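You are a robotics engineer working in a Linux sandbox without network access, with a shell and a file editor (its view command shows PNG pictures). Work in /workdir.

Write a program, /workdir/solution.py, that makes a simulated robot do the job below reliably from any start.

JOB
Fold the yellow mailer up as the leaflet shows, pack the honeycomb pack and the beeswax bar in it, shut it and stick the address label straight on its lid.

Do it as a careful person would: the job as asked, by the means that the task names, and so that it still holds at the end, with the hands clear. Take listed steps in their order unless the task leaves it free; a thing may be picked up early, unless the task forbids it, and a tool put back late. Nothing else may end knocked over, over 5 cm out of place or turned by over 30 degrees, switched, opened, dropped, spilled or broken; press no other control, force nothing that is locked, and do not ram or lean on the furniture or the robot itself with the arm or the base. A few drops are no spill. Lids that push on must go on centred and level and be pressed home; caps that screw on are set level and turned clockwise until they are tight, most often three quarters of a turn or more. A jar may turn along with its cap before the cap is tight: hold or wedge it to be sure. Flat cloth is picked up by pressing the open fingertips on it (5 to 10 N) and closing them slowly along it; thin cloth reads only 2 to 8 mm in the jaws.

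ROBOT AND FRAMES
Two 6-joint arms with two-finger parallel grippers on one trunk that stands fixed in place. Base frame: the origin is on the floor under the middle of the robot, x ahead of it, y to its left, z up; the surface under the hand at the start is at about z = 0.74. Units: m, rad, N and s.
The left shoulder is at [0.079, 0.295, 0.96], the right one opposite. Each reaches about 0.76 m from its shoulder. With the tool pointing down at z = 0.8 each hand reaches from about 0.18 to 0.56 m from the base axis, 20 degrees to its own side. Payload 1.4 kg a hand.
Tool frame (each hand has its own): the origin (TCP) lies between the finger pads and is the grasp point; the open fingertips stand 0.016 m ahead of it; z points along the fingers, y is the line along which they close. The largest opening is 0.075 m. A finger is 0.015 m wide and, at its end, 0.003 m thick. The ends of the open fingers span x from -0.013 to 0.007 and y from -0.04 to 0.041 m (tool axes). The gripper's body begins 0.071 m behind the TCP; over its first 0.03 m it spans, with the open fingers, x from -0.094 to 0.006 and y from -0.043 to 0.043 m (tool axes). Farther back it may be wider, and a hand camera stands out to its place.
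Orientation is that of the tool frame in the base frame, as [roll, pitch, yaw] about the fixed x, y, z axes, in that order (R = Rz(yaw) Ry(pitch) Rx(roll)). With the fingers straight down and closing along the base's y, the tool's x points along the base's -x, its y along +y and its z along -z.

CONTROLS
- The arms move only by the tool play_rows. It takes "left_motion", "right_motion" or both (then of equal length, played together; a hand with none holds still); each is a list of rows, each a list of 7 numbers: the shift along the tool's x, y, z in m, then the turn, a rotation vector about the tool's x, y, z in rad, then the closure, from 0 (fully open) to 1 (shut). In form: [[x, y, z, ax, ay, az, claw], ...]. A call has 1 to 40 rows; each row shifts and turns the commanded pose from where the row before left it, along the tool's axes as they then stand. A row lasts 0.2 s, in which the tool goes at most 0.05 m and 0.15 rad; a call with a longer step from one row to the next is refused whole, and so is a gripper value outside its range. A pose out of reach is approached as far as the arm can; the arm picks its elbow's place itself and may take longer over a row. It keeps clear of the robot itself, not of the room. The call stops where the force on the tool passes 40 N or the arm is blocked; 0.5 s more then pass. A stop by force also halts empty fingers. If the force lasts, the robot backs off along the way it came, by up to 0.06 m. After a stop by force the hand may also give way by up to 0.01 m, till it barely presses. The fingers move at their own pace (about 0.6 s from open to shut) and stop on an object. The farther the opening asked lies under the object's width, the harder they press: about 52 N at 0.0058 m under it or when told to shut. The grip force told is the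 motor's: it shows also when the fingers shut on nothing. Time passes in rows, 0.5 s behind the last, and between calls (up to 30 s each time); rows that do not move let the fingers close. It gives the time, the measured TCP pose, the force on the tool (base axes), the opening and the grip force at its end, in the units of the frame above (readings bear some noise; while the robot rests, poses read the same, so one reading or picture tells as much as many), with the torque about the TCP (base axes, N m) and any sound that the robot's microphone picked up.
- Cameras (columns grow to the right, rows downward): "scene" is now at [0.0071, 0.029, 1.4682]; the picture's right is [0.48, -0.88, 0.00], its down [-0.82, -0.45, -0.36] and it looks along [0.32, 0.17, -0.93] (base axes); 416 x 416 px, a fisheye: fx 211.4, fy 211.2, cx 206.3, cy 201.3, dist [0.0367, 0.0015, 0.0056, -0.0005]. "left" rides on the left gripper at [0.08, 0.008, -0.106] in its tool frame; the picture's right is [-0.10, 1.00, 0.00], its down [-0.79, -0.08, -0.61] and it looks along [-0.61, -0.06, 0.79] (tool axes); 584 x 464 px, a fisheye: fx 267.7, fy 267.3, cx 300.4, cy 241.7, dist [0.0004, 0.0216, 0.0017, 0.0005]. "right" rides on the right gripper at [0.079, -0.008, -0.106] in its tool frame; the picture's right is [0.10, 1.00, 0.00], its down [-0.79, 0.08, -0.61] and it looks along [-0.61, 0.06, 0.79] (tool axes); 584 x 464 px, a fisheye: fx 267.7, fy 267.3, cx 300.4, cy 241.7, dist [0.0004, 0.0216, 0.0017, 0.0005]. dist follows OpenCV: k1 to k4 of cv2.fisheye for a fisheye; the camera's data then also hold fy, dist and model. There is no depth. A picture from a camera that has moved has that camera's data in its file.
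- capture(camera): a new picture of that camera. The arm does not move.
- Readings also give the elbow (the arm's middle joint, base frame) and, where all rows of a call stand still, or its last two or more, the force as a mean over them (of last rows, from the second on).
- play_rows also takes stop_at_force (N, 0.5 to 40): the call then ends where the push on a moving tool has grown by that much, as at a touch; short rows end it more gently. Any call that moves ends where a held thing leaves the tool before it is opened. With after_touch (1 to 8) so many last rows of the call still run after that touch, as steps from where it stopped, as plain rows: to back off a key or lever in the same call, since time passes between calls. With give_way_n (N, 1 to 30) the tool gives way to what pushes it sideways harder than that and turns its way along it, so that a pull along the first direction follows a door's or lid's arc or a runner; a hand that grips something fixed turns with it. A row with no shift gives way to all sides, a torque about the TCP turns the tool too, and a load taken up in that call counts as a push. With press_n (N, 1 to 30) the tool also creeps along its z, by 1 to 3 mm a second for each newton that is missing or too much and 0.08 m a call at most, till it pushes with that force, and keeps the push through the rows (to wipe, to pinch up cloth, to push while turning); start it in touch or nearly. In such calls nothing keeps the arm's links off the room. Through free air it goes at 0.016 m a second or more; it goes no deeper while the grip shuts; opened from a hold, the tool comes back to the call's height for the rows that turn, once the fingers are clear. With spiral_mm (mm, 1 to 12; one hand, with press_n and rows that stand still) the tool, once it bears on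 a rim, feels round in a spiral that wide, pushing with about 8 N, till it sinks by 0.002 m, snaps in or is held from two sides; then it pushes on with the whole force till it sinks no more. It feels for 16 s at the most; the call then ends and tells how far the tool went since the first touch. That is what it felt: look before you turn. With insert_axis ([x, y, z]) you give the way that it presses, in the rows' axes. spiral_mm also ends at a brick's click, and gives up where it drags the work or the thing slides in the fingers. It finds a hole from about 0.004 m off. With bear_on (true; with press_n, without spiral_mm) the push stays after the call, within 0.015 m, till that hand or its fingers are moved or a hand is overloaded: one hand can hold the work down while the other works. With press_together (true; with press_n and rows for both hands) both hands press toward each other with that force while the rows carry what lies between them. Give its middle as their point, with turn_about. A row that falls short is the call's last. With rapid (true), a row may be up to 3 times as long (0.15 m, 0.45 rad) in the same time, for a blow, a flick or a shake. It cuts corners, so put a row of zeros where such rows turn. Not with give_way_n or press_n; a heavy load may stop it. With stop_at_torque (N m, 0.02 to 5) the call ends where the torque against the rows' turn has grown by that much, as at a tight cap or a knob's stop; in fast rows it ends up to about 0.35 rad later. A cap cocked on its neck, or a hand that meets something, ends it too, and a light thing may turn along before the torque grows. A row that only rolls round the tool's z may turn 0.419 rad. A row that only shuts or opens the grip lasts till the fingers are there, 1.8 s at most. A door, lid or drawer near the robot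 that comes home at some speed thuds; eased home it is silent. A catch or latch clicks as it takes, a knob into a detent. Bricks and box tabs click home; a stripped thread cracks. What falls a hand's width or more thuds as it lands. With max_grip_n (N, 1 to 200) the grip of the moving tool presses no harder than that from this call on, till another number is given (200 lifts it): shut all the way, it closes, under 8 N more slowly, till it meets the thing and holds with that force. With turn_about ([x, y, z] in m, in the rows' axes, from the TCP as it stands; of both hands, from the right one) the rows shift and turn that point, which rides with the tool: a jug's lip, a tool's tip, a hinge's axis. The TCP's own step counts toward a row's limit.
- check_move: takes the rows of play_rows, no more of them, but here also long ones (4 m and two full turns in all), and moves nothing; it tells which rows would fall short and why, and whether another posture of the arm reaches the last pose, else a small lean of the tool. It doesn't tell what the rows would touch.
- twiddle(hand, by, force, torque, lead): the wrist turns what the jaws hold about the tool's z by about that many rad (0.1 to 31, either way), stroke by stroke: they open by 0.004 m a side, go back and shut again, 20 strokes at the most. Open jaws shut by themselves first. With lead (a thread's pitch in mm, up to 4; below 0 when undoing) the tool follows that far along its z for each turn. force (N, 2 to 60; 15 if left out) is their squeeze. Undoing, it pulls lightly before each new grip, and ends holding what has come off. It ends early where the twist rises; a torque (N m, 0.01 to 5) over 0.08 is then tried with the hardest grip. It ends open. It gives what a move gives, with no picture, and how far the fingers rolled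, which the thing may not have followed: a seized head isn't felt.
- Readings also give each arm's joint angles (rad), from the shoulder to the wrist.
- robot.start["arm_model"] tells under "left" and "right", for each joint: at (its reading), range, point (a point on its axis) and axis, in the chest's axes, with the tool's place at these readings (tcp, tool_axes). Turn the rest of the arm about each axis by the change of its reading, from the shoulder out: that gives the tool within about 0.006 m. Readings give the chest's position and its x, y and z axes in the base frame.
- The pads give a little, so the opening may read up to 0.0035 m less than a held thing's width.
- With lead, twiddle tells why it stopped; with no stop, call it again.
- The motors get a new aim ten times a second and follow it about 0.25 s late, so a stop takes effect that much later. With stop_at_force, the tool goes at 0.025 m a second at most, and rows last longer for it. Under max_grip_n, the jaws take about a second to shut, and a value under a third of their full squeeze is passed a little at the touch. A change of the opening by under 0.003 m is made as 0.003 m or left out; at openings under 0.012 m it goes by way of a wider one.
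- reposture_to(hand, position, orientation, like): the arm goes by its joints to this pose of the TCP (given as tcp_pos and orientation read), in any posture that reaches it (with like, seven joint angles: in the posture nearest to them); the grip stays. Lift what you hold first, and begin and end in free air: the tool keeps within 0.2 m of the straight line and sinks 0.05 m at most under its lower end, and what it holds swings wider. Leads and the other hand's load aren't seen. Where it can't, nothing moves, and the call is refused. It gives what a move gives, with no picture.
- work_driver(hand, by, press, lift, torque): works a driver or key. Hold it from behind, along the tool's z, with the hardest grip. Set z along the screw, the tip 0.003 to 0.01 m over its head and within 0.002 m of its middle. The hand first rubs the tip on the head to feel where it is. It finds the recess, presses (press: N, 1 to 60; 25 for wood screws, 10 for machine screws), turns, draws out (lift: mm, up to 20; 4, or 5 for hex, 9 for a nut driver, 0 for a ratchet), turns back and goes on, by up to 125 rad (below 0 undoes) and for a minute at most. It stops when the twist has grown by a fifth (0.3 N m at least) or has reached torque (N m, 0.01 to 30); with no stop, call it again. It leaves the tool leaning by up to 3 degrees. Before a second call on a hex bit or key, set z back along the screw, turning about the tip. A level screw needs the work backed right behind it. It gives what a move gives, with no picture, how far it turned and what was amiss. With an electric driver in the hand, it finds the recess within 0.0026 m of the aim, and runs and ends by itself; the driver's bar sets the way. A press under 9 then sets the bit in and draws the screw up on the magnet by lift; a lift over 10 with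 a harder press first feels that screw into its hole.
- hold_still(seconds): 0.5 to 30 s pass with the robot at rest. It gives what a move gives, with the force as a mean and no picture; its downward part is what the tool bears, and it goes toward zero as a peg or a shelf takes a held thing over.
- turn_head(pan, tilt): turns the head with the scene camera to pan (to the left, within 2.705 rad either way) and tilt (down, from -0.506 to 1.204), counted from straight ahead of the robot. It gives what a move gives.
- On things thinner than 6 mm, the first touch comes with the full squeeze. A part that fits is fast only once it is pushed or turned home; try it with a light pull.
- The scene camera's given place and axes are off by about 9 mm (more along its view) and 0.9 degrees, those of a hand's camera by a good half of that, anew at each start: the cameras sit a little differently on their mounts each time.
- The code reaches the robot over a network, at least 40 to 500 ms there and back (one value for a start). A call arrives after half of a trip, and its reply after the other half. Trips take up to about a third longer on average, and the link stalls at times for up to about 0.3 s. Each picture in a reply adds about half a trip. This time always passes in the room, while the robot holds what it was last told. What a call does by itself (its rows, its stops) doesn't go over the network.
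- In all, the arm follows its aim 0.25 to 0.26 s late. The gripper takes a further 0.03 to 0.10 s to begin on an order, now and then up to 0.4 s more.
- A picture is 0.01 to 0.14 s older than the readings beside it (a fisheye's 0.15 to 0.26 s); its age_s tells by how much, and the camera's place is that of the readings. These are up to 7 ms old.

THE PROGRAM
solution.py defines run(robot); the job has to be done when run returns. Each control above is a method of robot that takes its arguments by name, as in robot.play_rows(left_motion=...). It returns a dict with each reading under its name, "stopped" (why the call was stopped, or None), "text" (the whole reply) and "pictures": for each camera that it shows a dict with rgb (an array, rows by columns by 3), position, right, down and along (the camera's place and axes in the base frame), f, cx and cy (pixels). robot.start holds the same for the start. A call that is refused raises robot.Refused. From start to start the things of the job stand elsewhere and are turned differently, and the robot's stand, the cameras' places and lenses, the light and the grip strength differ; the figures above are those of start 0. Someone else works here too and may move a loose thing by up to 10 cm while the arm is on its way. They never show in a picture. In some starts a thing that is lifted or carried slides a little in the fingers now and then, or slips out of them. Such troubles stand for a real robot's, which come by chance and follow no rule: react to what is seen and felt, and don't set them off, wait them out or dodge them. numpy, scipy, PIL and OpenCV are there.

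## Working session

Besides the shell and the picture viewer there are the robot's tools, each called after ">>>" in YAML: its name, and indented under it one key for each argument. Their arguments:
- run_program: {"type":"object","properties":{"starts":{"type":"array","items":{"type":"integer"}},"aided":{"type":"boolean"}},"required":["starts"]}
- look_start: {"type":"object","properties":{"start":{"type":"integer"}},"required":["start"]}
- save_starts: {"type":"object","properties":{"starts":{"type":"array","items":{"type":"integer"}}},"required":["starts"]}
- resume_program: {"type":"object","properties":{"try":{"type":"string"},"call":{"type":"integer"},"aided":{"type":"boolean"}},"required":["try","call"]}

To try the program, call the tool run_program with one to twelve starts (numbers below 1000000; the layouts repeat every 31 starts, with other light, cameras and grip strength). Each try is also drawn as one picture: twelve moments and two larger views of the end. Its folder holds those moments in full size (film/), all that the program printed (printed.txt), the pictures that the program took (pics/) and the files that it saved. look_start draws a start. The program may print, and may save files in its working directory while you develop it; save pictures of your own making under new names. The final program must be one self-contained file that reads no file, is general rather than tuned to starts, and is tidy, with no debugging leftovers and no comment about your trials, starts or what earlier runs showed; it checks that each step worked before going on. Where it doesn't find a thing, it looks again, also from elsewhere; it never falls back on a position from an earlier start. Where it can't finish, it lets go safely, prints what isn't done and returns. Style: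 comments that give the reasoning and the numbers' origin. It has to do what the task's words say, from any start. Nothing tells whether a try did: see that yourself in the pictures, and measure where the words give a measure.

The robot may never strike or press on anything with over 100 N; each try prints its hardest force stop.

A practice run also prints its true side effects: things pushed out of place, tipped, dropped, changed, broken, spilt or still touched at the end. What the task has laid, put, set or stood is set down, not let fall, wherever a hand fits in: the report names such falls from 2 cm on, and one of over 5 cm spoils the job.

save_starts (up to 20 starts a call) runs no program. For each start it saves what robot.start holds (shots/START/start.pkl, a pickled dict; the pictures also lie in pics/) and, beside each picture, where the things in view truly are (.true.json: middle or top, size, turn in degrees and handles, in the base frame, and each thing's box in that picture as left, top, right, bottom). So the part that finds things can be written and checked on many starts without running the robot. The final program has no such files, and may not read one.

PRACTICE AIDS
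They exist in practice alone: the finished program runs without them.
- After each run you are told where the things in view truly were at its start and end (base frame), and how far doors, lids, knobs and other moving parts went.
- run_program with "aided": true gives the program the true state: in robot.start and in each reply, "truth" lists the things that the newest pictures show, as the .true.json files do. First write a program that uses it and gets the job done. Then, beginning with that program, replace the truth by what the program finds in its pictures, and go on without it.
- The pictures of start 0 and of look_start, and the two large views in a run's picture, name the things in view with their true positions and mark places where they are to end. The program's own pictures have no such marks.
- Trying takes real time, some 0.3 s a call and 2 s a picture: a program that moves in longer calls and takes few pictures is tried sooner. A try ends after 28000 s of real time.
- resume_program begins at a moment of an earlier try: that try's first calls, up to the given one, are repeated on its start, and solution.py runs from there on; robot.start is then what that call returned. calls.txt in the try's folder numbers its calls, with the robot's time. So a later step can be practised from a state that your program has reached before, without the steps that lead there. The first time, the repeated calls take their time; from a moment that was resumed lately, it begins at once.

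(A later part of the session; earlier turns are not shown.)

```bash
cd /workdir/dev; cat p_work.py
```

```text
OTHER = {"left": "right", "right": "left"}
# the front edge of the robot's trunk, on which the arms stand
TRUNK = skin(block((0.1, 0.14), (-0.4, 0.4), (0.85, 0.9)), 0.015)
# Of each thing: its size in mm, the height it lies at, its kind of colour, and the side of the table where the search begins.
THINGS = {"feeder": ((120, 112, 76), TABLE, "dark", -0.3), "label": ((50, 80, 0.2), TABLE + 0.0755, "white", -0.3),
          "bar": ((75, 32, 20), TABLE, "yellow", 0.3), "pack": ((84, 57, 27), TABLE, "pale", 0.3)}
GOODS = ("pack", "bar")
FLOOR = TABLE + CARD / 1000


def gap(points, tree):
    return min(tree.query(points, distance_upper_bound=0.04)[0].min(), 0.04)


def near(a, b, metres, degrees, symmetry=360):
    """Whether two poses lie within some distance and angle of each other."""
    return np.hypot(a.x - b.x, a.y - b.y) < metres and abs((a.yaw - b.yaw + symmetry / 2) % symmetry - symmetry / 2) < degrees


class Room:
    """How much room a hand has, as a part of what it needs: 38 mm to the robot, 10 mm to card and things, 15 mm over the table."""

    def __init__(self, arm, hard, soft):
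        self.arm = arm
        self.hard, self.soft = cKDTree(np.vstack([TRUNK] + hard)), cKDTree(np.vstack([TRUNK] + soft))

    def at(self, q, claw, tips=True):
        """Without tips, the fingers' ends may come down to the table."""
        points = self.arm.shape(q, claw)
        low = points[:, 2] if tips else points[np.linalg.norm(points - self.arm.aim_at(q, claw).p, axis=1) > 0.06, 2]
        # the robot itself keeps its hands 20 mm off its trunk's edge, and stops short of an aim that lies nearer
        ahead = points[(points[:, 2] < 0.89) & (np.abs(points[:, 1]) < 0.43), 0].min(initial=1) - 0.163
        return min(gap(points, self.hard) / 0.038, gap(points, self.soft) / 0.01, (low.min() - TABLE) / 0.015, ahead / 0.012)

    def best(self, choices, aims=lambda choice: choice, least=-1.0):
        """The first of the choices whose aims are all in reach and have room, else the one that has most."""
        best = (least, None)
        for choice in choices:
            room = 1.0
            for aim in aims(choice):
                q = self.arm.posture(aim)
                room = min(room, least if q is None else self.at(q, aim.claw, False))
                if room <= best[0]:
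                    break
            if room > best[0]:
                best = (room, choice)
            if room >= 1:
                break
        if best[0] < 0.8: print("tight", self.arm.name, round(best[0], 2))  # dev
        if best[1] is None:
            raise Upset(f"the {self.arm.name} hand does not reach there")
        return best[1]


class Worker:
    """What all steps need: moving through free air, pressing, pinching, and knowing where things are."""

    def __init__(self, robot):
        self.rig = Rig(robot)
        self.arms = self.rig.arms
        self.eyes = Eyes(self.rig)
        # only the middle of the first search: the blank is looked for within 35 cm of it, turned any way
        self.box = Box(0.45, 0, 0)
        # the part of its silhouette that the mailer left unfilled at the last look, in square cm
        self.misfit = 0.0
        self.things = {}
        # where each hand took up what it carries
        self.origins = {}
        self.table = None

    def room(self, hand, folds=(), beside=None, but=()):
        """The room left by the things and the card (but for those named), by the card in further states (folds),
        and by the other hand at some aims (beside)."""
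        other = self.arms[OTHER[hand]]
        beside = [other.aim] if beside is None else beside
        soft = [fold if isinstance(fold, np.ndarray) else self.box.standing(fold, but) for fold in (None, *folds)]
        soft += [thing.points() for name, thing in self.things.items() if name not in but]
        return Room(self.arms[hand], [other.sweep(beside)] if beside else [], soft + ([self.table.wall] if self.table else []))

    def travel(self, hand, goal, rest=0):
        """Go through free air. Lines between postures stay in reach; detours lead over the top or round by the shoulder."""
        arm, room, out = self.arms[hand], self.room(hand), -SIGN[hand]
        start = arm.aim
        posture = lambda aim, q=arm.q_home: arm.solve(aim.tip(), aim.R, q)[0]
        first, last = arm.q_goal, posture(goal)
        enough = min(1, room.at(first, start.claw) * 0.9, room.at(last, goal.claw) * 0.9)
        lifts = np.array([(0, 0, 0), (0, 0, 0.06), (0, 0, 0.13), (-0.05, out * 0.06, 0.08), (0, out * 0.12, 0.1), (0, 0, 0.22)])
        outs, ins = [posture(start.but(lift), first) for lift in lifts], [posture(goal.but(lift), last) for lift in lifts]
        middles = [[]] + [[posture(Aim([0.33, out * 0.33, TABLE + z], DOWN, 0))] for z in (0.16, 0.26)]
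        routes = [[first, a] + middle + [b, last] for a in outs for b in ins for middle in middles]
        known = {}

        def leg(a, b):
            if (id(a), id(b)) not in known:
                postures = np.linspace(a, b, int(np.abs(b - a).max() / 0.05) + 2)
                known[id(a), id(b)] = min(room.at(q, start.claw if a is first else goal.claw) for q in postures)
            return known[id(a), id(b)]

        best = (-np.inf, None)
        for route in sorted(routes, key=lambda route: np.linalg.norm(np.diff(route, axis=0), axis=1).sum()):
            least = np.inf
            for a, b in zip(route, route[1:]):
                least = min(least, leg(a, b))
                if least <= best[0]:
                    break
            else:
                best = (least, route)
                if least >= enough:
                    break
        if best[0] < enough: print("tight travel", hand, round(best[0], 2), round(enough, 2))  # dev
        path = []
        for a, b in zip(best[1], best[1][1:]):
            p, q = arm.aim_at(a, 0), arm.aim_at(b, 0)
            rows = max(np.linalg.norm(q.p - p.p) / 0.04, np.linalg.norm(rotvec(p.R.T @ q.R)) / 0.125, np.abs(b - a).max() / 0.15)
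            path += [arm.aim_at(q, start.claw if a is first else goal.claw) for q in np.linspace(a, b, int(np.ceil(rows - 0.02)) + 1)[1:]]
        self.rig.go(hand, *path, goal, step=0.049, turn=0.148, rest=rest)

    def touch(self, hand, aim):
        """Come down on something, and give the shift from the aim to its true height. The calibration leaves up to 5 mm of doubt
        about that. The arm yields 0.7 mm to a newton, and the hand another 0.2 mm, which the readings do not show."""
        arm = self.arms[hand]
        self.rig.go(hand, aim.but(UP * 0.004), aim.but(-UP * 0.004), step=0.004, rest=1)
        # in free air the reading stays within 4 N and the hand within 4 mm of its aim
        if arm.force[2] < 7 and arm.where()[2] - arm.aim.p[2] < 0.0055:
            self.rig.go(hand, aim.but(-UP * 0.008), rest=1)
        self.show("touch", hand)  # dev
        return UP * (arm.where()[2] - aim.p[2] + 0.0002 * arm.force[2])

    def press(self, hand, aim, force):
        """Touch first, then bear on: a fingertip that is loaded in the air runs sideways."""
        arm = self.arms[hand]
        self.rig.go(hand, aim.but(self.touch(hand, aim) - UP * 0.0002 * force, push=-UP * force), rest=1)
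        self.show("press", hand)  # dev
        # a hand that leans bends more than is allowed for
        if arm.force[2] < 0.9 * force:
            self.rig.go(hand, arm.aim.but(push=-UP * min(2.1 * force - arm.force[2], 1.5 * force)), rest=1)
            self.show("more", hand)  # dev

    def pressing(self, hand, points):
        """Ways to press on some points with the lowest corner of the shut fingertips, upright hands first."""
        turns = [tool(rz(yaw) @ Y, rz(yaw) @ -X, lean, pitch) for yaw in sorted(range(-120, 121, 20), key=lambda yaw: abs(yaw - 10 * SIGN[hand]))
                 for pitch in (0, 15, 30, 42) for lean in (0, -15, 15, -30, 30, -42, 42)]
        return [[Aim(p, R, 1, corner(R)) for p in points] for R in sorted(turns, key=lambda R: round(R[2, 2], 3)) if R[2, 2] < -0.63]

    def pinch(self, hand, aim, depth=0.03, shut=None):
        """Come along the fingers, and shut them on card."""
        self.travel(hand, aim.but(-aim.R[:, 2] * depth))
        self.confirm()
        self.rig.go(hand, aim, step=0.015, max_grip_n=200)
        self.rig.go(hand, shut or aim.but(claw=1), rest=1)
        self.show("pinched", hand)  # dev
        self.check_pinch(hand)

    def check_pinch(self, hand):
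        # card of 2.6 mm reads 1.3 to 2.5 mm, since the pads give
        if self.arms[hand].width < 0.0007:
            raise Upset(f"the {hand} hand has no card between its fingers")

    def let_go(self, hand, depth=0.045):
        aim = self.arms[hand].aim
        aim = aim.but(claw=min(aim.claw, claw(25)), push=np.zeros(3), twist=np.zeros(3))
        self.rig.go(hand, aim, rest=2, max_grip_n=200)
        self.rig.go(hand, aim.but(-aim.R[:, 2] * depth), step=0.02)

    def stow(self, *hands):
        """Let go of the card, and take the hands out of the scene camera's view of the table."""
        for hand in hands or HANDS:
            with contextlib.suppress(Upset):
                self.withdraw(hand)
            # a hand that has met something on the way backs off from there and looks for another way
            if hand in self.rig.blocked:
                self.withdraw(hand)

    def withdraw(self, hand):
        arm, aside = self.arms[hand], Aim([0.22, -SIGN[hand] * 0.52, 0.97], rz(-SIGN[hand] * 40) @ DOWN, 1)
        blocked = hand in self.rig.blocked
        self.rig.blocked.discard(hand)
        if (blocked or arm.aim.claw == 1) and arm.width > 0.0007 and not len(arm.load):
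            self.let_go(hand)
        elif blocked or arm.aim.push.any():
            slack = arm.aim.but(push=np.zeros(3))
            self.rig.go(hand, slack, slack.but(-slack.R[:, 2] * 0.01 + UP * 0.015))
        if not np.allclose(arm.aim.p, aside.p, atol=0.03):
            self.travel(hand, aside)

    def give_up(self):
        """Take back what is carried, let go, and get out of the way."""
        for hand, arm in self.arms.items():
            with contextlib.suppress(Upset, self.rig.robot.Refused):
                if len(arm.load):
                    self.travel(hand, self.origins[hand].but(UP * 0.02))
                    self.rig.go(hand, self.origins[hand], step=0.005, rest=1)
                    arm.load = Arm.load
                    self.rig.go(hand, arm.aim.but(claw=0), arm.aim.but(UP * 0.05, claw=0), step=0.01, max_grip_n=200)
                self.stow(hand)

    def views(self):
        """Pictures of the table to search in: straight ahead, then with the head turned other ways."""
        self.stow()
        yield self.eyes.view()
        for pan, tilt in ((0.5, 1.1), (-0.5, 1.1), (0, 0.9)):
            self.rig.robot.turn_head(pan=pan, tilt=tilt)
            self.rig.wait(0.5)
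            view = self.eyes.view()
            self.rig.robot.turn_head(pan=0, tilt=1.2)
            yield view

    def locate(self, view, box, *wider):
        """The mailer in a picture: where it was, or else in ever wider searches (metres, degrees). Gives it and the part of its outline that was found."""
        loose = {name: 8 for name, angle in box.angles.items() if angle}
        best, found = view.refine(box, "yellow", loose)
        for reach, turn in ((0.13, 35), *wider):
            other, better = view.refine(view.match(box, "yellow", reach, range(-turn, turn + 1, 5))[0], "yellow", loose, (8, 5, 3, 2))
            if better > 1.2 * found:
                best, found = other, better
            if found > 0.7:
                break
        return box.at(best.x, best.y, best.yaw), found

    def glance(self, view, others=(), wider=()):
        """Find the mailer, folded as is thought unless one of some other states fills its silhouette better by 5 square cm. Tells whether it was seen."""
        fits = [self.locate(view, self.box.at(self.box.x, self.box.y, self.box.yaw, **state), *wider) for state in ({}, *others)]
        gains = [view.agreement(box) + 5 * (k == 0) for k, (box, _) in enumerate(fits)]
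        box, found = fits[np.argmax(gains)]
        self.seen(view, box, found, gains)  # dev
        if found > 0.35:
            self.box, self.misfit = box, view.misses(box)
        return found > 0.35

    def look(self, *others):
        """Find the mailer and whatever else has been moved. Gives the picture."""
        for view in self.views():
            # the folded box looks much the same from behind, so only the flat blank is tried all the way round
            if self.glance(view, others, [(0.35, 80 if self.box.angles["back"] else 180)]):
                gone = [name for name, thing in self.things.items() if thing.base == FLOOR or thing.base == TABLE and view.misses(thing) > 4]
                for name in gone + ["label"] * ("feeder" in gone and "label" in self.things):
                    self.find(name, view)
                return view
        raise Unfinished("the mailer was not found")

    def moved(self):
        """The mailer may have been moved while a hand was on its way."""
        return self.eyes.view().misses(self.box) > self.misfit + 4

    def confirm(self):
        if self.moved():
            raise Upset("the mailer is not where it was")

    def besides(self, name):
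        return [thing for other, thing in self.things.items() if other != name]

    def spot(self, view, name, reach):
        """A thing's place in one picture, or None."""
        size, base, kind, side = THINGS[name]
        known = name != "label" and grown(view.covers(self.box, *self.besides(name)), 0.004)
        last = self.things.get(name, Thing(0.45, side, 0, size))
        thing, _ = view.match(Thing(last.x, last.y, last.yaw, size, base), kind, reach, range(0, 180, 10), known)
        # the silhouette changes with the place, so it is drawn anew where the thing was found
        thing, score = view.match(thing, kind, 0.04, range(-8, 9, 4), known)
        thing, found = view.refine(thing, kind, radii=(5, 3, 2) if view.source[0] == "scene" else (12, 7, 4, 2))
        self.spotted(view, name, thing, score, found)  # dev
        return thing if score > 0.42 and found > 0.25 else None

    def boxed(self, view, name):
        """The place of one of the goods inside the open box, or None."""
        box = self.box
        if name in GOODS and box.angles["right inner"]:
            opening = fill([view.shadow(placed(block((-86, 86), (-53, 53), [58]), box))])
            blind = ~opening | grown(view.covers(*self.besides(name)), 0.004)
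            thing, score = view.match(Thing(box.x, box.y, box.yaw, THINGS[name][0], FLOOR), "bright", 0.08, range(0, 180, 5), blind, 0)
            self.spotted(view, name, thing, score, -1)  # dev
            # the smooth shading of an empty floor scores up to 0.3, a sharp outline about 0.5
            return thing if score > 0.38 else None

    def find(self, name, view=None):
        for view in itertools.chain([view] if view else [], self.views()):
            thing = self.boxed(view, name) or self.spot(view, name, 0.4)
            if thing:
                self.things[name] = thing
                return thing
        raise Unfinished(f"the {name} was not found")

    def viewpoints(self, hand, count):
        """Postures of many kinds from which a hand's camera sees the blank in the half of its picture that the fingers leave free."""
        arm, room, middle, chosen = self.arms[hand], self.room(hand), self.box.p(*PIVOT), []
        out = np.degrees(np.arctan2(*(middle - arm.point[0])[1::-1]))
        for turn, lean, pitch, back in qmc.Halton(4, seed=len(self.eyes.sights)).random(300):
            R = rz(out + 160 * turn - 80) @ tool(Y, -X, 70 * lean - 35, 45 * pitch)
            aim = Aim(middle - R @ (unit([-0.35, 0, 1]) * (0.22 + 0.11 * back) + [0.08, 0, -0.122]), R, 1)
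            q = arm.posture(aim)
            if q is not None and aim.p[2] > TABLE + 0.07 and room.at(q, 1) >= 1:
                chosen.append((q, aim))
                if len(chosen) == count:
                    break
        while chosen:
            chosen.sort(key=lambda choice: np.abs(choice[0] - arm.q_goal).max())
            yield chosen.pop(0)[1]

    def calibrate(self, count):
        """The readings are some degrees off. The blank's known outline, seen from many postures, tells by how much."""
        eyes, todo, view = self.eyes, list(HANDS), self.look()
        eyes.blanks.append(self.box)
        eyes.sight(view)
        for _ in range(5):
            hand, before, first = todo[0], self.box, len(eyes.sights)
            for aim in self.viewpoints(hand, count):
                self.travel(hand, aim, rest=1)
                eyes.sight(eyes.view(hand))
            view = self.look()
            # the pictures count only if the blank has lain still meanwhile
            if near(before, self.box, 0.004, 1) and len(eyes.sights) >= first + count // 2:
                todo.pop(0)
            else:
                del eyes.sights[first:]
                eyes.blanks.append(self.box)
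            eyes.sight(view)
            if not todo:
                eyes.calibrate()
                for arm in self.arms.values():
                    arm.aim = arm.aim_at(arm.q_goal, arm.aim.claw)
                self.box = eyes.blanks[-1]
                return
        raise Unfinished("the hands' cameras did not see the blank well")
```

```bash
cd /workdir/dev; sed -n 470,900p p_job.py
```

```text
        over, start, stop, off = self.room("left", but=[name]).best(self.pressing("left", [top + UP * 0.025, top, end, end + UP * 0.025]))
        self.travel("left", over)
        self.press("left", start, 5)
        push = 5 * (SLIDING * unit(end - top) - UP)
        self.rig.go("left", start.but(push=push), stop.but(push=push), stop.but(push=-UP * 5), stop, off, step=0.012)
        self.things[name] = thing.at(*end[:2], thing.yaw)
        self.show("nudged", "left")  # dev

    def over(self, thing):
        """How high a thing is carried at its place: just off the table, or clear of the box's rim."""
        return UP * (0.015 if thing.base == TABLE else 0.072)

    def pair(self, name, goal):
        """The kinds of grip that take a thing and put it level at a goal, or None."""
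        takes, puts = self.grips(self.things[name], 75), self.grips(goal, goal.size[1] + 10)
        with contextlib.suppress(Upset):
            return self.room("left", but=[name]).best(
                ((a, b) for a in takes for b in puts if a[0] == b[0]),
                lambda pair: [takes[pair[0]], puts[pair[1]], takes[pair[0]].but(UP * 0.045), puts[pair[1]].but(self.over(goal))], 0.3)

    def take(self, name, grip):
        arm, thing = self.arms["left"], self.things[name]
        print("grip", grip)  # dev
        # a last look from just above, since the thing may have been moved meanwhile
        self.travel("left", self.grips(thing, 75)[grip].but(UP * 0.03 + self.over(thing)), rest=1)
        seen = self.spot(self.eyes.view("left"), name, 0.04) if thing.base == TABLE else thing
        if seen is None or not near(seen, thing, 0.02, 15, 180):
            raise Upset(f"the {name} is not where it was")
        seen.yaw = thing.yaw + (seen.yaw - thing.yaw + 90) % 180 - 90
        take = self.grips(seen, 75)[grip]
        self.rig.go("left", take.but(UP * 0.04), take, step=0.012, rest=1)
        self.rig.go("left", take.but(claw=1), rest=5, max_grip_n=25)
        self.show("taken", "left")  # dev
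        if not 12 < arm.width * 1000 < thing.size[1] + 3:
            self.rig.go("left", take, take, take, take.but(UP * 0.045), step=0.015, max_grip_n=200)
            raise Upset(f"the fingers have missed the {name}")
        arm.load, self.origins["left"] = (seen.points() - take.tip()) @ take.R + TIP, arm.aim
        del self.things[name]
        self.rig.go("left", arm.aim.but(self.over(thing)), step=0.012)

    def put(self, name, goal, grip):
        arm, put = self.arms["left"], self.grips(goal, goal.size[1] + 10)[grip]

        def check():
            self.show("carrying", "left")  # dev
            if arm.width < 0.012:
                arm.load = Arm.load
                raise Upset(f"the {name} has slipped out of the fingers")

        check()
        self.travel("left", put.but(self.over(goal), claw=1))
        self.confirm()
        check()
        self.rig.go("left", put.but(UP * 0.012, claw=1), step=0.015)
        self.rig.go("left", put.but(claw=1), step=0.005, rest=1)
        arm.load, self.things[name] = Arm.load, goal
        self.show("down", "left")  # dev
        self.rig.go("left", put, rest=2, max_grip_n=200)
        self.rig.go("left", put.but(UP * 0.015 + self.over(goal)), step=0.015)

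    def shift(self, name, goal, good):
        """Take a thing to goal() till its place is good. If no grip suits both places, it is set down at a third on the way."""
        spare = grips = None
        for _ in range(10):
            thing = self.things.get(name)
            if thing and good(thing):
                return
            try:
                if thing:
                    spare, grips = None, self.pair(name, goal())
                    if not grips:
                        spare = self.aside(name, distance(fill(self.box.bodies())))
                        grips = self.pair(name, spare)
                    if grips:
                        self.take(name, grips[0])
                    else:
                        self.nudge(name, spare if thing.base == TABLE else goal())
                if grips:
                    self.put(name, spare or goal(), grips[1])
            except Upset as upset:
                print("Trying again:", upset)
            view = self.look()
            if not len(self.arms["left"].load):
                self.find(name, view)
        raise Unfinished(f"the {name} could not be moved")

    def pack(self):
        """The goods lie side by side, lengthwise from front to back. The pack goes first, to the far side."""
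        slot = lambda name, x: Thing(*self.box.p(x, 4, 0)[:2], self.box.yaw + 90, THINGS[name][0], FLOOR)

        def good(thing, alone=False):
            # clear of where the wings and the tuck flap come down; the first thing has to leave one half of the floor free
            x, y, _ = np.transpose([self.box.local(p) for p in thing.bodies()[0]])
            return thing.base == FLOOR and np.abs(x).max() < 84 and y.min() > -53 and not (alone and min(x.max(), -x.min()) > 10)

        self.attempt(self.slide)
        self.shift("pack", partial(slot, "pack", 29), partial(good, alone=True))
        self.attempt(self.slide)
        self.shift("bar", partial(slot, "bar", -40 * np.sign(self.box.local(self.things["pack"].p(0, 0, 0))[0])), good)
        for name in GOODS:
            del self.things[name]

    # ---- the lid

    def on_lid(self, side, x, y, z, opening):
        """The hand comes from its own side, with the blades' sloping edges about upright, astride the plane of the upright lid."""
        return Aim(self.box.p(SIGN[side] * x, y, z), self.box.R @ tool(Y, SIGN[side] * X, 0, 50), claw(opening), TIP - [0.006, 0, 0])

    def wing(self, side):
        """The front finger goes round the wing's crease; the other then lies behind the lid, and the jaws finish the fold."""
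        self.slide()
        box, s, holder = self.box, SIGN[side], OTHER[side]

        def aim(angle, force=0.0, reach=35):
            c, n = np.cos(np.radians(angle)), np.sin(np.radians(angle))
            y = 59 - reach * n - CARD / 2
            opening = min(55, 59 + CARD / 2 - y + (167 - angle) / 3.5)
            return self.on_lid(side, 87 + reach * c, y + opening / 2, 136, opening).but(push=box.R @ [-s * n, -c, 0] * force)

        def both(*path):
            # the hand that pinches the lid's top takes up the push and its moment
            grip = self.arms[holder].aim
            back = [grip.but(push=-aim.push, twist=cross(aim.push, aim.p - grip.p)) for aim in path]
            self.rig.move({side: path, holder: back}, step=0.008)
            self.show("wing", side)  # dev

        self.pinch(holder, self.on_lid(holder, 55, 59, 160, 40), 0.075)
        self.travel(side, aim(-16, 0, 75))
        self.rig.go(side, aim(-35, 0, 43), step=0.015)
        both(aim(-12, 1.5), *[aim(angle, 3) for angle in (8, 35, 65, 95, 120, 140)], aim(155, 2), aim(167, 0, 34))
        self.rig.wait(4)
        both(aim(150, 0, 31), aim(125, 0, 30), aim(100, 0, 30), aim(60, 0, 33), aim(30, 0, 60))
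        box.angles[side + " wing"] = 90
        self.let_go(holder, 0.075)

    def hold_rim(self):
        """The right hand bears on the middle of its wall, which loads both corners and so keeps the box from turning."""
        R = self.box.R @ tool(-X, -Y, 30, 10)
        rim = Aim(self.box.p(94.5, 5, 60), R, 1, corner(R))
        self.travel("right", rim.but(UP * 0.015))
        self.confirm()
        self.press("right", rim, 18)

    def held(self):
        """Whether the right hand still bears on the rim. Without it, the left hand would push the whole box away."""
        return self.arms["right"].force[2] > 9

    def tuck(self):
        """Fold the tuck flap as far as the wrist turns, so that a fingertip can later rest on it."""
        self.slide()
        box, grip = self.box, self.on_lid("left", 45, 59, 205, 40)
        turned = lambda angle: grip.but(claw=1).turned(box.p(0, 59, 174), rot(box.R @ X * np.radians(angle)))
        self.hold_rim()
        last = self.room("left", but=["tuck"]).best(range(86, 59, -2), lambda angle: [turned(angle)])
        self.pinch("left", grip, 0.04)
        self.rig.go("left", *[turned(angle) for angle in np.linspace(0, last, 10)], step=0.012)
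        self.show(f"tuck {last}", "left")  # dev
        self.check_pinch("left")
        self.rig.wait(4)
        self.most["tuck"], box.angles["tuck"] = last + 3, sprung(last + 3)
        self.rig.go("left", *[turned(angle) for angle in np.linspace(last, box.angles["tuck"], 5)], step=0.015)
        self.let_go("left", 0.04)

    def on_tuck(self, place, lid, tuck, off=0.0):
        """The front finger of the open hand on the tuck flap's outside, with the force that holds both creases there.
        place: where along the flap, and the hand's pitch."""
        box, (x, pitch) = self.box, place
        R, angles, moments, levers = box.R @ tool(Y, -X, 15, pitch), {"lid": lid, "tuck": tuck}, [], []
        p = box.on("tuck", (x, 231.7 + 39, -CARD / 2 - off), angles)[0]
        # a crease is a spring from its rest to the farthest that it has been folded, and yields there at about 1 N mm a mm
        for name, strength in (("lid", 0.175), ("tuck", 0.16)):
            most = max(self.most[name], angles[name], 13)
            moments.append(strength * max(angles[name] - sprung(most), 0) / (most - sprung(most)))
            levers.append(cross(box.R @ X, p - box.on(name, (x, PANELS[name][1][1], 0), angles)[0]))
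        return Aim(p, R, claw(72), fingertip(R, box.R @ -Y, 72), np.linalg.lstsq(levers, moments, rcond=None)[0] * (off == 0))

    def on_top(self, place, lid, radius, opening, force=0.0, off=0.0, lean=3):
        """The back finger on the lid's top."""
        p, axes = self.box.on("lid", (place[0], 117 + radius, -CARD / 2 - off), {"lid": lid})
        R = self.box.R @ tool(Y, -X, lean, place[1])
        return Aim(p, R, claw(opening), fingertip(R, self.box.R @ Y, opening), axes[:, 2] * force)

    def resting(self):
        return sprung(self.most["lid"]), sprung(self.most["tuck"])

    def felt(self):
        """The flap's angle, as told by how near to the lid's crease the fingertip on it is (law of cosines)."""
        span = np.linalg.norm((self.box.local(self.arms["left"].where()) - [0, 59, 59.3])[1:])
        return np.degrees(np.arccos(np.clip((span ** 2 - 114.7 ** 2 - 39 ** 2) / (2 * 114.7 * 39), -1, 1))) + 1

    def lead(self, place, *stages, until=180):
        """The fingertip sticks to the flap by friction, so its place sets both creases, as long as neither is eased.
        The arm is soft, so after each stage the aims are shifted by what the hand has missed. It ends early at a flap's angle (until)."""
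        arm, back, bias = self.arms["left"], self.box.R @ Y, 0.0
        self.rig.go("left", self.on_tuck(place, *self.resting(), 12), rest=1)
        for stage in ([(*self.resting(), 1), *stages[0]], *stages[1:]):
            aims = [self.on_tuck(place, *angles) for angles in stage]
            self.rig.go("left", *[aim.but(back * bias) for aim in aims], step=0.008)
            self.show(f"lead {stage[-1]} {bias * 1000:.0f} felt {self.felt():.0f}", "left", "right")  # dev
            self.most = {name: max(self.most[name], angle) for name, angle in zip(("lid", "tuck"), stage[-1])}
            if self.felt() >= until:
                return
            # with no flap to bear on, the push carries the finger on
            missed = (aims[-1].p - arm.where()) @ back
            if missed + bias < -0.014 or not self.held():
                self.leave_tuck(place)
                raise Upset("a finger has slipped off the box")
            bias = np.clip(bias + 0.6 * missed, -0.02, 0.02)

    def leave_tuck(self, place):
        """Out to the front first and then up, in case the finger has got under the flap."""
        aim, z = self.on_tuck(place, 0, 0, 1), self.box.local(self.arms["left"].where())[2]
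        self.rig.go("left", *[aim.but(p=self.box.p(place[0], *at)) for at in ((-92, max(z, 75)), (-92, 165), (-50, 195))], step=0.02, rest=1)
        self.box.angles.update(zip(("lid", "tuck"), self.resting()))

    def soften(self, place):
        """A finger would slip against new creases. So first the flap is folded farther, and then the lid, with the flap outside."""
        if self.most["tuck"] < 100:
            # from about 112 degrees on, the finger would slide off the flap's end
            self.lead(place, [(6, 45, 0.1), (13, 50), (18, 62), (23, 78), (26, 85)], [(27, 92)], [(28, 99)], [(29, 105)], [(30, 110)], until=101)
            self.most["tuck"] = np.clip(self.felt(), 101, 110)
            self.rig.wait(2)
            # the way back keeps in front of the flap's end, in case that has sprung past the finger
            eased = self.on_tuck(place, 27, 80, 2)
            self.rig.go("left", eased, *[eased.but(p=self.box.p(place[0], *at)) for at in ((-50, 175), (-45, 215))], step=0.015)
        if self.most["lid"] < 80:
            lid, shut = self.resting()[0], lambda lid, force=0, off=0: self.on_top(place, lid, 88, 0, force, off + 3, 0)
            behind = shut(lid, 0, 18)
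            self.rig.go("left", behind.but(p=self.box.p(place[0], 45, 225)), rest=2)
            self.rig.go("left", behind.but(UP * 0.04), behind, shut(lid, 0, 4), step=0.012)
            for angles in np.linspace(lid + 5, 85, 12).reshape(4, 3):
                if not self.held():
                    self.rig.go("left", shut(max(angles[0] - 30, lid), 0, 30), step=0.02)
                    raise Upset("a finger has slipped off the box")
                self.rig.go("left", *[shut(a, 2.3) for a in angles], step=0.012)
            self.show("soft", "left")  # dev
            self.rig.wait(6)
            # the soft arm stays 4 degrees short, and a fold that is held sets like a quick one that goes 9 degrees farther
            self.most["lid"] = 90
            self.rig.go("left", *[shut(a) for a in np.linspace(78, 48, 4)], shut(48, 0, 45), step=0.02)
            self.rig.go("left", self.on_tuck(place, *self.resting(), 30))

    def close(self):
        """The flap's end passes inside the front wall if it is folded by over 103 degrees when the lid is at 63; 118 leaves 14 mm."""
        if self.most["lid"] == 0:
            self.slide()
        box = self.box
        self.hold_rim()
        place = self.room("left", but=PANELS).best(itertools.product((15, 5, -5, -15, -25), (15, 25)),
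                                                   lambda place: [self.on_tuck(place, *at) for at in ((*self.resting(), 14), (40, 110), (69, 119))])
        print("close", place)  # dev
        self.travel("left", self.on_tuck(place, *self.resting(), 14))
        self.soften(place)
        lid = self.resting()[0]
        self.lead(place, *[[(max(a, lid + 3), b)] for a, b in ((48, 68), (50, 80), (51, 92), (52, 105), (53, 113), (55, 117), (60, 118), (65, 119), (69, 119))])
        # The jaws narrow till the back finger bears on the lid, so the flap's end is under the wall's rim even if the front one has slid.
        last, R = self.arms["left"].aim, box.R @ tool(Y, -X, 12, place[1])
        self.rig.go("left", *[last.but(R=R, claw=claw(opening), at=fingertip(R, box.R @ -Y, opening)) for opening in np.linspace(68, 55, 5)], rest=1)
        self.show("cupped", "left")  # dev
        # the flap then springs against the wall's inside, and friction keeps it down
        self.rig.go("left", *[self.on_top(place, lid, radius, opening, 4, 0, lean) for lid, radius, opening, lean
                              in ((78, 55, 55, 10), (80, 55, 61, 7), (82, 55, 67, 4), (84, 57, 72, 3))], step=0.008, rest=1)
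        self.show("down", "left")  # dev
        self.stow("right")
        self.rig.go("left", self.on_top(place, 90, 60, 72), self.on_top(place, 90, 60, 72, 10), step=0.005, rest=10)
        self.show("home", "left")  # dev
        self.rig.go("left", self.on_top(place, 90, 60, 72), self.on_top(place, 90, 60, 72, 0, 25), step=0.01)
        # seen from above, a lid that has sprung up hides in the box's outline; the hand's camera sees it from the side
        self.most["lid"] = 98
        self.leave_tuck(place)
        shut = self.locate(self.eyes.view(), box.at(box.x, box.y, box.yaw, lid=90, tuck=90))[0]
        view, self.box = self.eyes.view("left"), box.at(shut.x, shut.y, shut.yaw)
        print("shut?", view.agreement(shut), view.agreement(self.box))  # dev
        if view.agreement(shut) < max(view.agreement(self.box), 0):
            raise Upset("the lid has sprung up again")
        self.box = shut

    # ---- the label

    def carry(self, goal):
        """The shut box is too wide for the jaws, so the hands squeeze it between their fingertips, low on its ends, and slide it."""
        box, paths = self.box, {}
        way = np.array([goal.x - box.x, goal.y - box.y, (goal.yaw - box.yaw + 180) % 360 - 180])
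        poses = [box.at(*(way * part + [box.x, box.y, box.yaw])) for part in np.linspace(0, 1, 7)]
        places = [(poses[0], 125), *[(pose, 102) for pose in poses], (poses[-1], 125)]
        for hand, s in SIGN.items():
            turns = [tool(-s * X, -Y, lean, pitch) for lean in (30, 22) for pitch in (10, 20, 0, 30, 40, -10)]
            paths[hand] = self.room(hand, beside=[], but=PANELS).best([Aim(pose.p(s * x, 0, 20), pose.R @ R, 1) for pose, x in places] for R in turns)
            self.travel(hand, paths[hand][0])
        self.confirm()
        # the table holds each end back with about 1 N, which a squeeze of 5 N passes on by friction
        pushes = {hand: [b.but(push=pose.R @ X * -5 * SIGN[hand] + (b.p - a.p) / max(np.linalg.norm(b.p - a.p), 0.002))
                         for pose, a, b in zip(poses, path[1:2] + path[1:], path[1:])] for hand, path in paths.items()}
        self.rig.move({hand: [path[1], *pushes[hand]] for hand, path in paths.items()}, step=0.01, turn=0.06, rest=1)
        self.box = poses[-1]
        self.show("turned", *HANDS)  # dev
        self.rig.move({hand: path[-2:] for hand, path in paths.items()}, step=0.015)

    def turn_box(self):
        """With the label's length pointing at the right shoulder, that wrist can lay it with the camera on either side, and the
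        arms do not cross. 6 degrees short of that is the middle of the wrist's range."""
        lid = self.stations["lid"]
        ahead, left = (lid.p(0, 0, 0) - self.arms["right"].point[0])[:2]
        goal = lid.at(lid.x, lid.y, np.degrees(np.arctan2(left, ahead)) - 96)
        for _ in range(4):
            if not near(self.box, goal, 0.025, 7):
                with contextlib.suppress(Upset):
                    self.carry(goal)
                self.look()

    def on_label(self, label, way, y, z, tilt, opening=0):
        """The hand at a label's free end, pointing along it and down by tilt, one finger over the other."""
        return Aim(label.p(0, y, z), rz(label.yaw) @ tool(Y, way * X, 90 - tilt), claw(opening))

    def address(self):
        """The label's place on the shut lid, as the leaflet shows it."""
        x, y, top = self.box.p(21, -2, 61)
        return Thing(x, y, self.box.yaw, THINGS["label"][0], top)

    def peel(self, deeper):
        """The label's end stands out over the feeder's bar: the lower finger goes under it and bends it up, and the hand
        draws it off upward. Gives the side that the camera is on."""
        arm, view = self.arms["right"], self.look()

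        def path(label, way, tilt):
            s, c = np.sin(np.radians(tilt)), np.cos(np.radians(tilt))
            lower = lambda y, z, opening: self.on_label(label, way, y + s * opening / 2, z + c * opening / 2, tilt, opening)
            # The lower fingertip passes 9 mm clear of the label's end, goes level under it, and then round the bar, 24 mm from that end.
            start = lower(-40 - (9 - 10 * c) / s, -10, 44)
            curl = np.r_[np.linspace((deeper - 31, -10, 44), (deeper - 29, 1, 28), 5), np.linspace((deeper - 29, 1, 28), (-23, 11, 12), 5)[1:]]
            return [start.but(-start.R[:, 2] * 0.04), start] + [lower(*at) for at in (*curl, (-20, 14, 0), (-23, 28, 0), (-30, 50, 0), (-30, 90, 0))]

        feeder, label = self.find("feeder", view), self.find("label", view)
        label.yaw += 180 * (rz(label.yaw)[:2, 1] @ [feeder.x - label.x, feeder.y - label.y] < 0)
        way, tilt = self.room("right", but=["label", "feeder"]).best(
            ((way, tilt) for tilt in (45, 50, 40, 55, 35, 60, 65) for way in (1, -1)),
            lambda how: [path(label, *how)[k] for k in (0, 1, 2, 11, 14)] + [self.on_label(self.address(), how[0], -25, 10, 40)])
        print("peel", way, tilt)  # dev
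        self.travel("right", path(label, way, tilt)[0], rest=2)
        seen = self.spot(self.eyes.view("right"), "label", 0.04)
        if seen is None or not near(seen, label, 0.015, 10, 180):
            raise Upset("the label is not where it was")
        seen.yaw = label.yaw + (seen.yaw - label.yaw + 90) % 180 - 90
        aims = path(seen, way, tilt)
        self.rig.go("right", *aims[:2], step=0.012, rest=1)
        self.rig.go("right", aims[2], step=0.005, rest=1)
        self.rig.go("right", *aims[3:11], rest=1)
        # jaws that snap shut would wrench at the part that still sticks
        self.rig.go("right", aims[11], rest=5, max_grip_n=7)
        self.show("shut", "right")  # dev
        self.rig.go("right", *aims[12:], step=0.006, rest=1)
        self.show("peeled", "right")  # dev
        del self.things["label"]
        arm.load, self.origins["right"] = block(np.linspace(-25, 25, 6), (0,), np.linspace(20, 82, 7)) / 1000, aims[12]
        return way

    def lay(self, way):
        """The far end goes down first and sticks; the hand then lowers the rest, and the other hand pins it while the fingers leave."""
        arm, place, tilt = self.arms["right"], self.address(), 40
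        # the label in the hand: its shift across, how far it stands out of the fingers, its turn and its droop
        held = np.array([0, 66, 0, 4.0])
        steep = lambda: held[1] * np.sin(np.radians(tilt + held[3])) * 0.97

        def grip(z, hover=0.0):
            # with the far end in its place and the fingers z over the lid; the label bends, which shortens it a little
            aim = self.on_label(place, way, 40 - np.sqrt(held[1] ** 2 - 1.15 * z * z), z + hover, tilt)
            normal = aim.R[:, 1] * np.sign(aim.R[2, 1])
            return aim.but(place.p(-held[0], 0, 0) - place.p(0, 0, 0), R=rot(normal * -np.radians(held[2])) @ aim.R)

        def sheet(x):
            tip, R = arm.pose()
            normal = R[:, 1] * np.sign(R[2, 1])
            corners = block((-25, 25), (x[1] - 80, x[1]), (0, 0.2)) @ (rz(x[2]) @ rx(-x[3])).T + [x[0], 0, 0]
            return [tip + corners @ [cross(R[:, 2], normal), R[:, 2], normal] / 1000]

        self.travel("right", grip(steep(), 25))
        load, arm.load = arm.load, Arm.load
        turns = [self.box.R @ tool(rz(yaw) @ Y, rz(yaw) @ -X, 0, pitch) for pitch in (30, 40, 50) for yaw in (0, -15, -30)]
        dab = self.room("left", beside=[grip(8).but(claw=claw(14))], but=PANELS).best(
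            (Aim(place.p(0, 24, 0), R, 1, TIP + [0.006, 0, 0]) for R in turns), lambda aim: [aim, aim.but(-aim.R[:, 2] * 0.05)])
        arm.load = load
        self.travel("left", dab.but(-dab.R[:, 2] * 0.11 + self.box.R @ Y * 0.02, claw=0), rest=1)
        self.confirm()
        view = self.eyes.view("left")
        # a large turn is believed only if it explains the outline clearly better than a small one
        small, large = [view.fit(lambda x: sheet(held + x), [4, 5, turn, 3], "white", (25, 15, 8, 4, 2)) for turn in (2, 8)]
        change, _, found = large if large[2] > small[2] + 0.1 else small
        held += change
        # The label was taken straight and by its middle, and the hands are known to each other only within 6 mm
        # and 3 degrees. So only what goes beyond that counts as a slide in the fingers.
        held[[0, 2]] -= np.clip(held[[0, 2]], [-6, -3], [6, 3])
        self.measured(view, sheet(held), held, found)  # dev
        arm.load = Arm.load
        if found < 0.3:
            raise Upset("the label is not in the hand")
        self.rig.go("right", grip(steep(), 15), grip(steep()), grip(25), grip(10), step=0.004, rest=1)
        self.show("laid", "right")  # dev
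        self.rig.go("left", dab.but(-dab.R[:, 2] * 0.02), rest=1)
        self.press("left", dab, 12)
        free = arm.aim.but(arm.aim.R[:, 1] * np.sign(arm.aim.R[2, 1]) * 0.006, claw=claw(12))
        self.rig.go("right", free, rest=2)
        self.rig.go("right", free.but(self.box.R @ -Y * 0.04), step=0.004)
        self.show("back", "right")  # dev
        self.stow("right")
        # from the part that sticks outward, so that no blister is left
        for y in (10, -3, -15, -26, -35, 35):
            slack, spot = self.arms["left"].aim.but(push=np.zeros(3)), dab.but(p=place.p(0, y, 0))
            self.rig.go("left", slack, slack.but(UP * 0.014), spot.but(UP * 0.012), step=0.012)
            self.press("left", spot, 10)

    def label(self):
        way = None
        for deeper in (0, 3, -3, 6, 0):
            try:
                if not len(self.arms["right"].load):
                    way = self.peel(deeper)
                self.lay(way)
            except Upset as upset:
                print("Trying again:", upset)
                self.look()
                continue
            view = self.look()
            self.things["label"] = self.address()
            seen = self.spot(view, "label", 0.08)
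            if seen and near(seen, self.address(), 0.02, 6, 180):
                return
            raise Unfinished("the label does not lie straight in its place")
        raise Unfinished("the label could not be taken")
```

```bash
cd /workdir/dev; cat x_dev.py; cat sm.sh lg.sh; cat /tmp/dry/log.txt | tail -30
```

```text
import time, pickle, os, base64, io, zlib, traceback
np.set_printoptions(precision=1, suppress=True, linewidth=170)
_log=open('log.txt','w')
def print(*a):
    _log.write(' '.join(str(x) for x in a)+'\n'); _log.flush()
def pname(n):
    n=n[14:]
    return {'front wall':'front','back wall':'back','tuck flap':'tuck'}.get(n) or n.replace('lid wing','wing').replace('wall top','top').replace(' wall','')
def short(n): return n if ' ' not in n else n[0].upper()+''.join(w[0] for w in n.split()[1:])
n4=1
class Dev:
    gauge=(0j,1+0j); things={}; first=0; true=None; shown={}; rec=[]; calls=0; job=None; extra=''
def read_truth(reply):
    T=reply.get('truth')
    if not T: return
    if Dev.true is None: Dev.true=Box(0,0,0)
    T=[dict(t) for t in T]
    for t in T:
        for k in('centre','pivot'):
            if k in t: c=Dev.gauge[0]+Dev.gauge[1]*complex(*t[k][:2]); t[k]=[round(float(c.real),3+(n4)),round(float(c.imag),3+n4),t[k][2]]
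        if 'yaw' in t: t['yaw']=round(float(t['yaw']+np.degrees(np.angle(Dev.gauge[1]))),1)
    B=Dev.true; P=[];Q=[]
    for t in T:
        if t['name']=='yellow mailer': B.x,B.y=t['centre'][:2]; B.yaw=t['yaw']; B.tilt=t['tilt']; P.append((0,0)); Q.append(t['centre'][:2])
        elif 'now' in t: B.angles[pname(t['name'])]=t['now']
        else:
            for n in THINGS:
                if t['name'].endswith(n) and 'centre' in t:
                    o=Dev.things.get(n); Dev.things[n]=t
                    if o and n!='label' and Dev.job and n in Dev.job.things and np.linalg.norm(np.subtract(o['centre'],t['centre']))>0.012: print('  MOVED',n,o['centre'],o['yaw'],'->',t['centre'],t['yaw'],t['tilt'])
    fr=B.frames()
    for t in T:
        if 'now' in t:
            n=pname(t['name']); R,o=fr[n]; a=PANELS[n][1]
            if n in('front','back','lid','tuck') or n.split()[1] in('outer','top','inner'): P.append((R@[*a,0]+o)[:2]/1000); Q.append(t['pivot'][:2])
    if len(P)>=4:
        P=np.array(P)@[1,1j];Q=np.array(Q)@[1,1j]; r=np.sum((Q-Q.mean())*np.conj(P-P.mean())); r/=abs(r); o=Q.mean()-r*P.mean()
        B.x,B.y,B.yaw=o.real,o.imag,np.degrees(np.angle(r))
def snap(job,q,w):
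    b=Dev.true or job.box
    if b: Dev.rec.append(dict(q=q,w=w,box=(b.x,b.y,b.yaw,dict(b.angles)),tag=job.tag))
class Spy:
    def __init__(s,r): s.r=r; s.start=r.start; s.Refused=r.Refused
    def __getattr__(s,n):
        def f(**k):
            o=getattr(s.r,n)(**k); Dev.calls+=1; read_truth(o)
            for l in o['text'].split('\n'):
                if any(w in l for w in('sound','heard','click','thud','slip','left the')): print('  >>',l[:200])
            if Dev.job and n!='capture':
                for q,w in o.get('trace',[({h:np.array(o[h+'_joint angles'])[JOINTS] for h in HANDS},{h:o[h+'_grip_width'] for h in HANDS})]): snap(Dev.job,q,w)
            return o
        return f
def show(job,tag,*hands):
    B=Dev.true
    if B is None: return
    o=[f'{len(Dev.rec)-1} {tag}']; M=job.box
    for h in hands:
        a=job.arms[h]; o.append(f"{h[0]}:{M.local(a.where())} lag{M.R.T@(a.where()-a.aim.p)*1000} F{M.R.T@a.force}"+(f" w{a.width*1000:.1f} g{job.rig.reply[h+'_finger_force']:.0f}" if job.rig.reply[h+'_finger_force']>1 else ''))
    d=M.local(B.p(0,0,0)); dy=(B.yaw-M.yaw+180)%360-180
    if np.hypot(*d[:2])>1.5 or abs(dy)>0.7: o.append(f'M({d[0]:.0f},{d[1]:.0f},{dy:.0f})')
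    if getattr(B,'tilt',0): o.append(f'tilt{B.tilt}')
    for n,v in B.angles.items():
        if abs(v-Dev.shown.get(n,0))>=1.5: o.append(f'{short(n)}={v:.0f}'); Dev.shown[n]=v
    print(*o)
def spoil(job,side):
    job.spoilt=getattr(job,'spoilt',{}); n=job.spoilt[side]=job.spoilt.get(side,0)+1
    return job.rig.robot.start['time']==0 and SPOIL and n<=3 and round(job.rig.robot.start['left_tcp_pos'][0],4) in SPOIL
SPOIL=[]
Job.spoil=spoil
Job.show=show; Job.tag=''
def misses(rig,paths):
    for hand in paths:
        a=rig.arms[hand]
        if a.miss>0.002: print("out of reach",a.name,np.round(a.aim.p*1000),round(a.miss,4),np.degrees(a.q_goal))
        a.miss=0.0
Rig.misses=misses
def planned(job,view):
    print("stations",[(round(b.x,3),round(b.y,3)) for b in job.stations.values()])
    pickle.dump(dict(lens=view.lens,p=view.p,R=view.R,box=(job.box.x,job.box.y,job.box.yaw),things={n:(t.x,t.y,t.yaw,t.size,t.base) for n,t in job.things.items()}),open('plan.pkl','wb'))
Job.planned=planned
wrap=lambda a,m=360:(a+m/2)%m-m/2
def seen(job,view,box,found,gains):
    if len(gains)>1: print('  states',np.round(np.array(gains)-gains[0]+5))
    B=Dev.true
    if B is None: print('  look',round(box.x*1000),round(box.y*1000),round(box.yaw,1),f'found{found:.2f}'); return
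    e=B.local(box.p(0,0,0)); m=job.box.local(B.p(0,0,0))
    print(f'  look ({B.x*1000:.0f},{B.y*1000:.0f},{B.yaw:.0f}) err({e[0]:.1f},{e[1]:.1f},{wrap(box.yaw-B.yaw):.1f}) found{found:.2f} moved({m[0]:.0f},{m[1]:.0f},{wrap(B.yaw-job.box.yaw):.0f})',
          *[f'{short(n)}{box.angles[n]:.0f}/{B.angles[n]:.0f}' for n in PANELS if abs(box.angles[n]-B.angles[n])>8])
    Dev.views.append(dict(tag=job.tag,lens={k:v for k,v in view.lens.items()},p=view.p,R=view.R,true=(B.x,B.y,B.yaw,dict(B.angles)),belief=(job.box.x,job.box.y,job.box.yaw,dict(job.box.angles)),q={h:(a.q,a.width) for h,a in job.arms.items()}))
def spotted(job,view,name,thing,score,found):
    t=Dev.things.get(name)
    print(f'  spot {view.source[0]} {name} ({thing.x*1000:.0f},{thing.y*1000:.0f},{thing.yaw:.0f}) score{score:.2f} found{found:.2f}',
          f"err({(thing.x-t['centre'][0])*1000:.1f},{(thing.y-t['centre'][1])*1000:.1f},{wrap(thing.yaw-t['yaw'],180):.1f})" if t else '')
def measured(job,view,bodies,held,found):
    t=Dev.things.get('label')
    print('  held',held,f'found{found:.2f}',bodies[0].mean(0)*1000,t and (t['centre'],t['yaw'],t['tilt']))
Job.seen=seen;Job.spotted=spotted;Job.measured=measured;Dev.views=[]
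_cal=Job.calibrate
def calibrate(job,count):
    _cal(job,count);B=Dev.true;print('  cal',len(job.eyes.sights),'res',np.sqrt(np.mean(job.eyes.res**2)).round(2),'worst',np.sqrt(np.mean(job.eyes.res**2,1)).max().round(2))
    if B:
        r=np.exp(1j*np.radians(job.box.yaw-B.yaw));o=complex(job.box.x,job.box.y)-r*complex(B.x,B.y);print('  gauge',round((job.box.x-B.x)*1000,1),round((job.box.y-B.y)*1000,1),round(wrap(job.box.yaw-B.yaw),1))
        Dev.gauge=(o+r*Dev.gauge[0],r*Dev.gauge[1]);Dev.things={};job.rig.wait(0.5)
Job.calibrate=calibrate
class Saver(pickle.Pickler):
    def persistent_id(s,o):
        if isinstance(o,Spy): return 'robot'
        if isinstance(o,type) and globals().get(o.__name__) is o and o.__module__==Job.__module__: return o.__name__
        if isinstance(o,np.ndarray) and o.ndim==3 and o.dtype==np.uint8: return 'None'
        if isinstance(o,View): return 'None'
class Loader(pickle.Unpickler):
    def persistent_load(s,n): return s.robot if n=='robot' else globals().get(n)
def save_state(job,name):
    f=io.BytesIO(); Saver(f).dump(dict(gauge=Dev.gauge,true=Dev.true,things=Dev.things,shown=Dev.shown,job=job))
    pickle.dump(dict(calls=Dev.calls,data=zlib.compress(f.getvalue())),open(f'state_{name}.pkl','wb'))
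EXPECT=dict(rbe=['right back ear'],lbe=['left back ear'],lfe=['left front ear'],rfe=['right front ear'],front=['front'],lr=['left inner'],rr=['right inner'],rw=['right wing'],lw=['left wing'])
def run(robot):
    global RUN
    t0=time.time(); robot=Spy(robot)
    if STATE and robot.start['time']>0:
        RUN,st=STATE[min(STATE,key=lambda t:abs(t-robot.start['time']))]; st=pickle.loads(base64.b64decode(st)); L=Loader(io.BytesIO(zlib.decompress(st['data']))); L.robot=robot; d=L.load()
        Dev.gauge=d.get('gauge',Dev.gauge); Dev.first=Dev.calls=st['calls']; Dev.true,Dev.things,Dev.shown,job=d['true'],d['things'],d['shown'],d['job']
    else: job=Job(robot)
    Dev.job=job
    try:
        for name,(_,f) in zip(NAMES,job.steps()):
            if name not in RUN: continue
            save_state(job,name); job.tag=name; print('==',name,job.rig.reply['time'],Dev.calls,round(time.time()-t0)); f(); job.show('done')
            if Dev.true and name in EXPECT:
                bad=[(k,Dev.true.angles[k]) for k in EXPECT[name] if Dev.true.angles[k]<70]
                if bad: print('FAILED',bad); break
        else: print('== DONE',job.rig.reply['time'],Dev.calls,round(time.time()-t0))
        save_state(job,'end')
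    except Exception as e:
        print('FAILED',repr(e)); print(traceback.format_exc()[-900:] if not isinstance(e,(Unfinished,Upset)) else '')
    finally:
        pickle.dump(dict(rec=Dev.rec,err={h:a.err for h,a in job.arms.items()}),open('rec.pkl','wb')); pickle.dump(Dev.views,open('views.pkl','wb'))
NAMES='find bring rbe front lfe lbe rfe lr rr pack rw lw tuck close turn label'.split()
_put=Job.put
def put(job,name,goal,grip):
    if TRIAL and name=='pack' and goal.base==FLOOR and not hasattr(job,'tried') and round(job.rig.robot.start['left_tcp_pos'][0]*1e4)%4==0:
        job.tried=1;print('Trying a misplaced pack');goal=Thing(*job.box.p(0,4,0)[:2],goal.yaw+10,goal.size,FLOOR)
    _put(job,name,goal,grip)
Job.put=put;TRIAL=True
# sm.sh RUN : anomalies of all starts of a run, by stage
for d in /workdir/runs/$(printf %03d $1)_start*; do echo "--- ${d##*start}: $(awk '/^== /{s=$2; if(s=="DONE")print "DONE",$3; next} /RETRY|Trying|FAILED|tight|stopped|MOVED|nudged|out of reach|>> /{ if($0 !~ /heard: click(, click)*$/) print s":"$0}' $d/log.txt | sed -E 's/np.float64//g; s/ +/ /g; s/stopped: stopped in row [0-9]+//; s/\(the readings.*//; s/approached as far as the arm can//' | cut -c1-${W:-120} | uniq | tr '\n' ';')"; done
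# compact log of a run: lg.sh RUN:START [from-stage [to-stage]] 
d=$(ls -d /workdir/runs/$(printf %03d ${1%%:*})_start${1##*:})
awk -v a="${2:-find}" -v b="${3:-zzz}" '/^== /{if(p&&s==b)exit; s=$2; if(s==a)p=1} p' $d/log.txt | grep -v "${X:-^pitch\|^hold\| let \|located$}" | sed -E 's/([0-9])\.[0-9]? /\1 /g; s/([0-9])\.[0-9]?\]/\1]/g; s/\[ +/[/g; s/ +/ /g; s/ \]/]/g; s/ w0 g3[0-9]//g; s/np.float64//g' | cut -c1-${W:-190}
  look 395 -25 -90.0 found1.00
  states [5. 0. 0. 0. 0.]
  look 395 -25 -90.0 found1.00
== lr
hold [20.  -0.   2.6] [ 0.  0. -1.] [-1.  0.  0.]
  look 395 -25 -90.0 found1.00
  look 395 -25 -90.0 found1.00
  look 395 -25 -90.0 found1.00
  states [5. 0. 0. 0. 0. 0.]
  look 395 -25 -90.0 found1.00
== rr
  look 380 -20 -90 found1.00
hold [-20.    0.    2.6] [ 0.3 -0.2 -0.9] [-0.1  1.  -0.2]
  look 380 -20 -90 found1.00
  look 380 -20 -90 found1.00
  look 380 -20 -90 found1.00
  states [5. 0. 0. 0.]
  look 380 -20 -90 found1.00
== pack
  look 390 70 -90 found1.00
  look 390 70 -90 found1.00
grip (40, -1)
Trying a misplaced pack
  look 390 70 -90 found1.00
tight left 0.44
grip (40, -1)
  look 390 70 -90 found1.00
  look 390 70 -90 found1.00
grip (40, -1)
  look 390 70 -90 found1.00
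```

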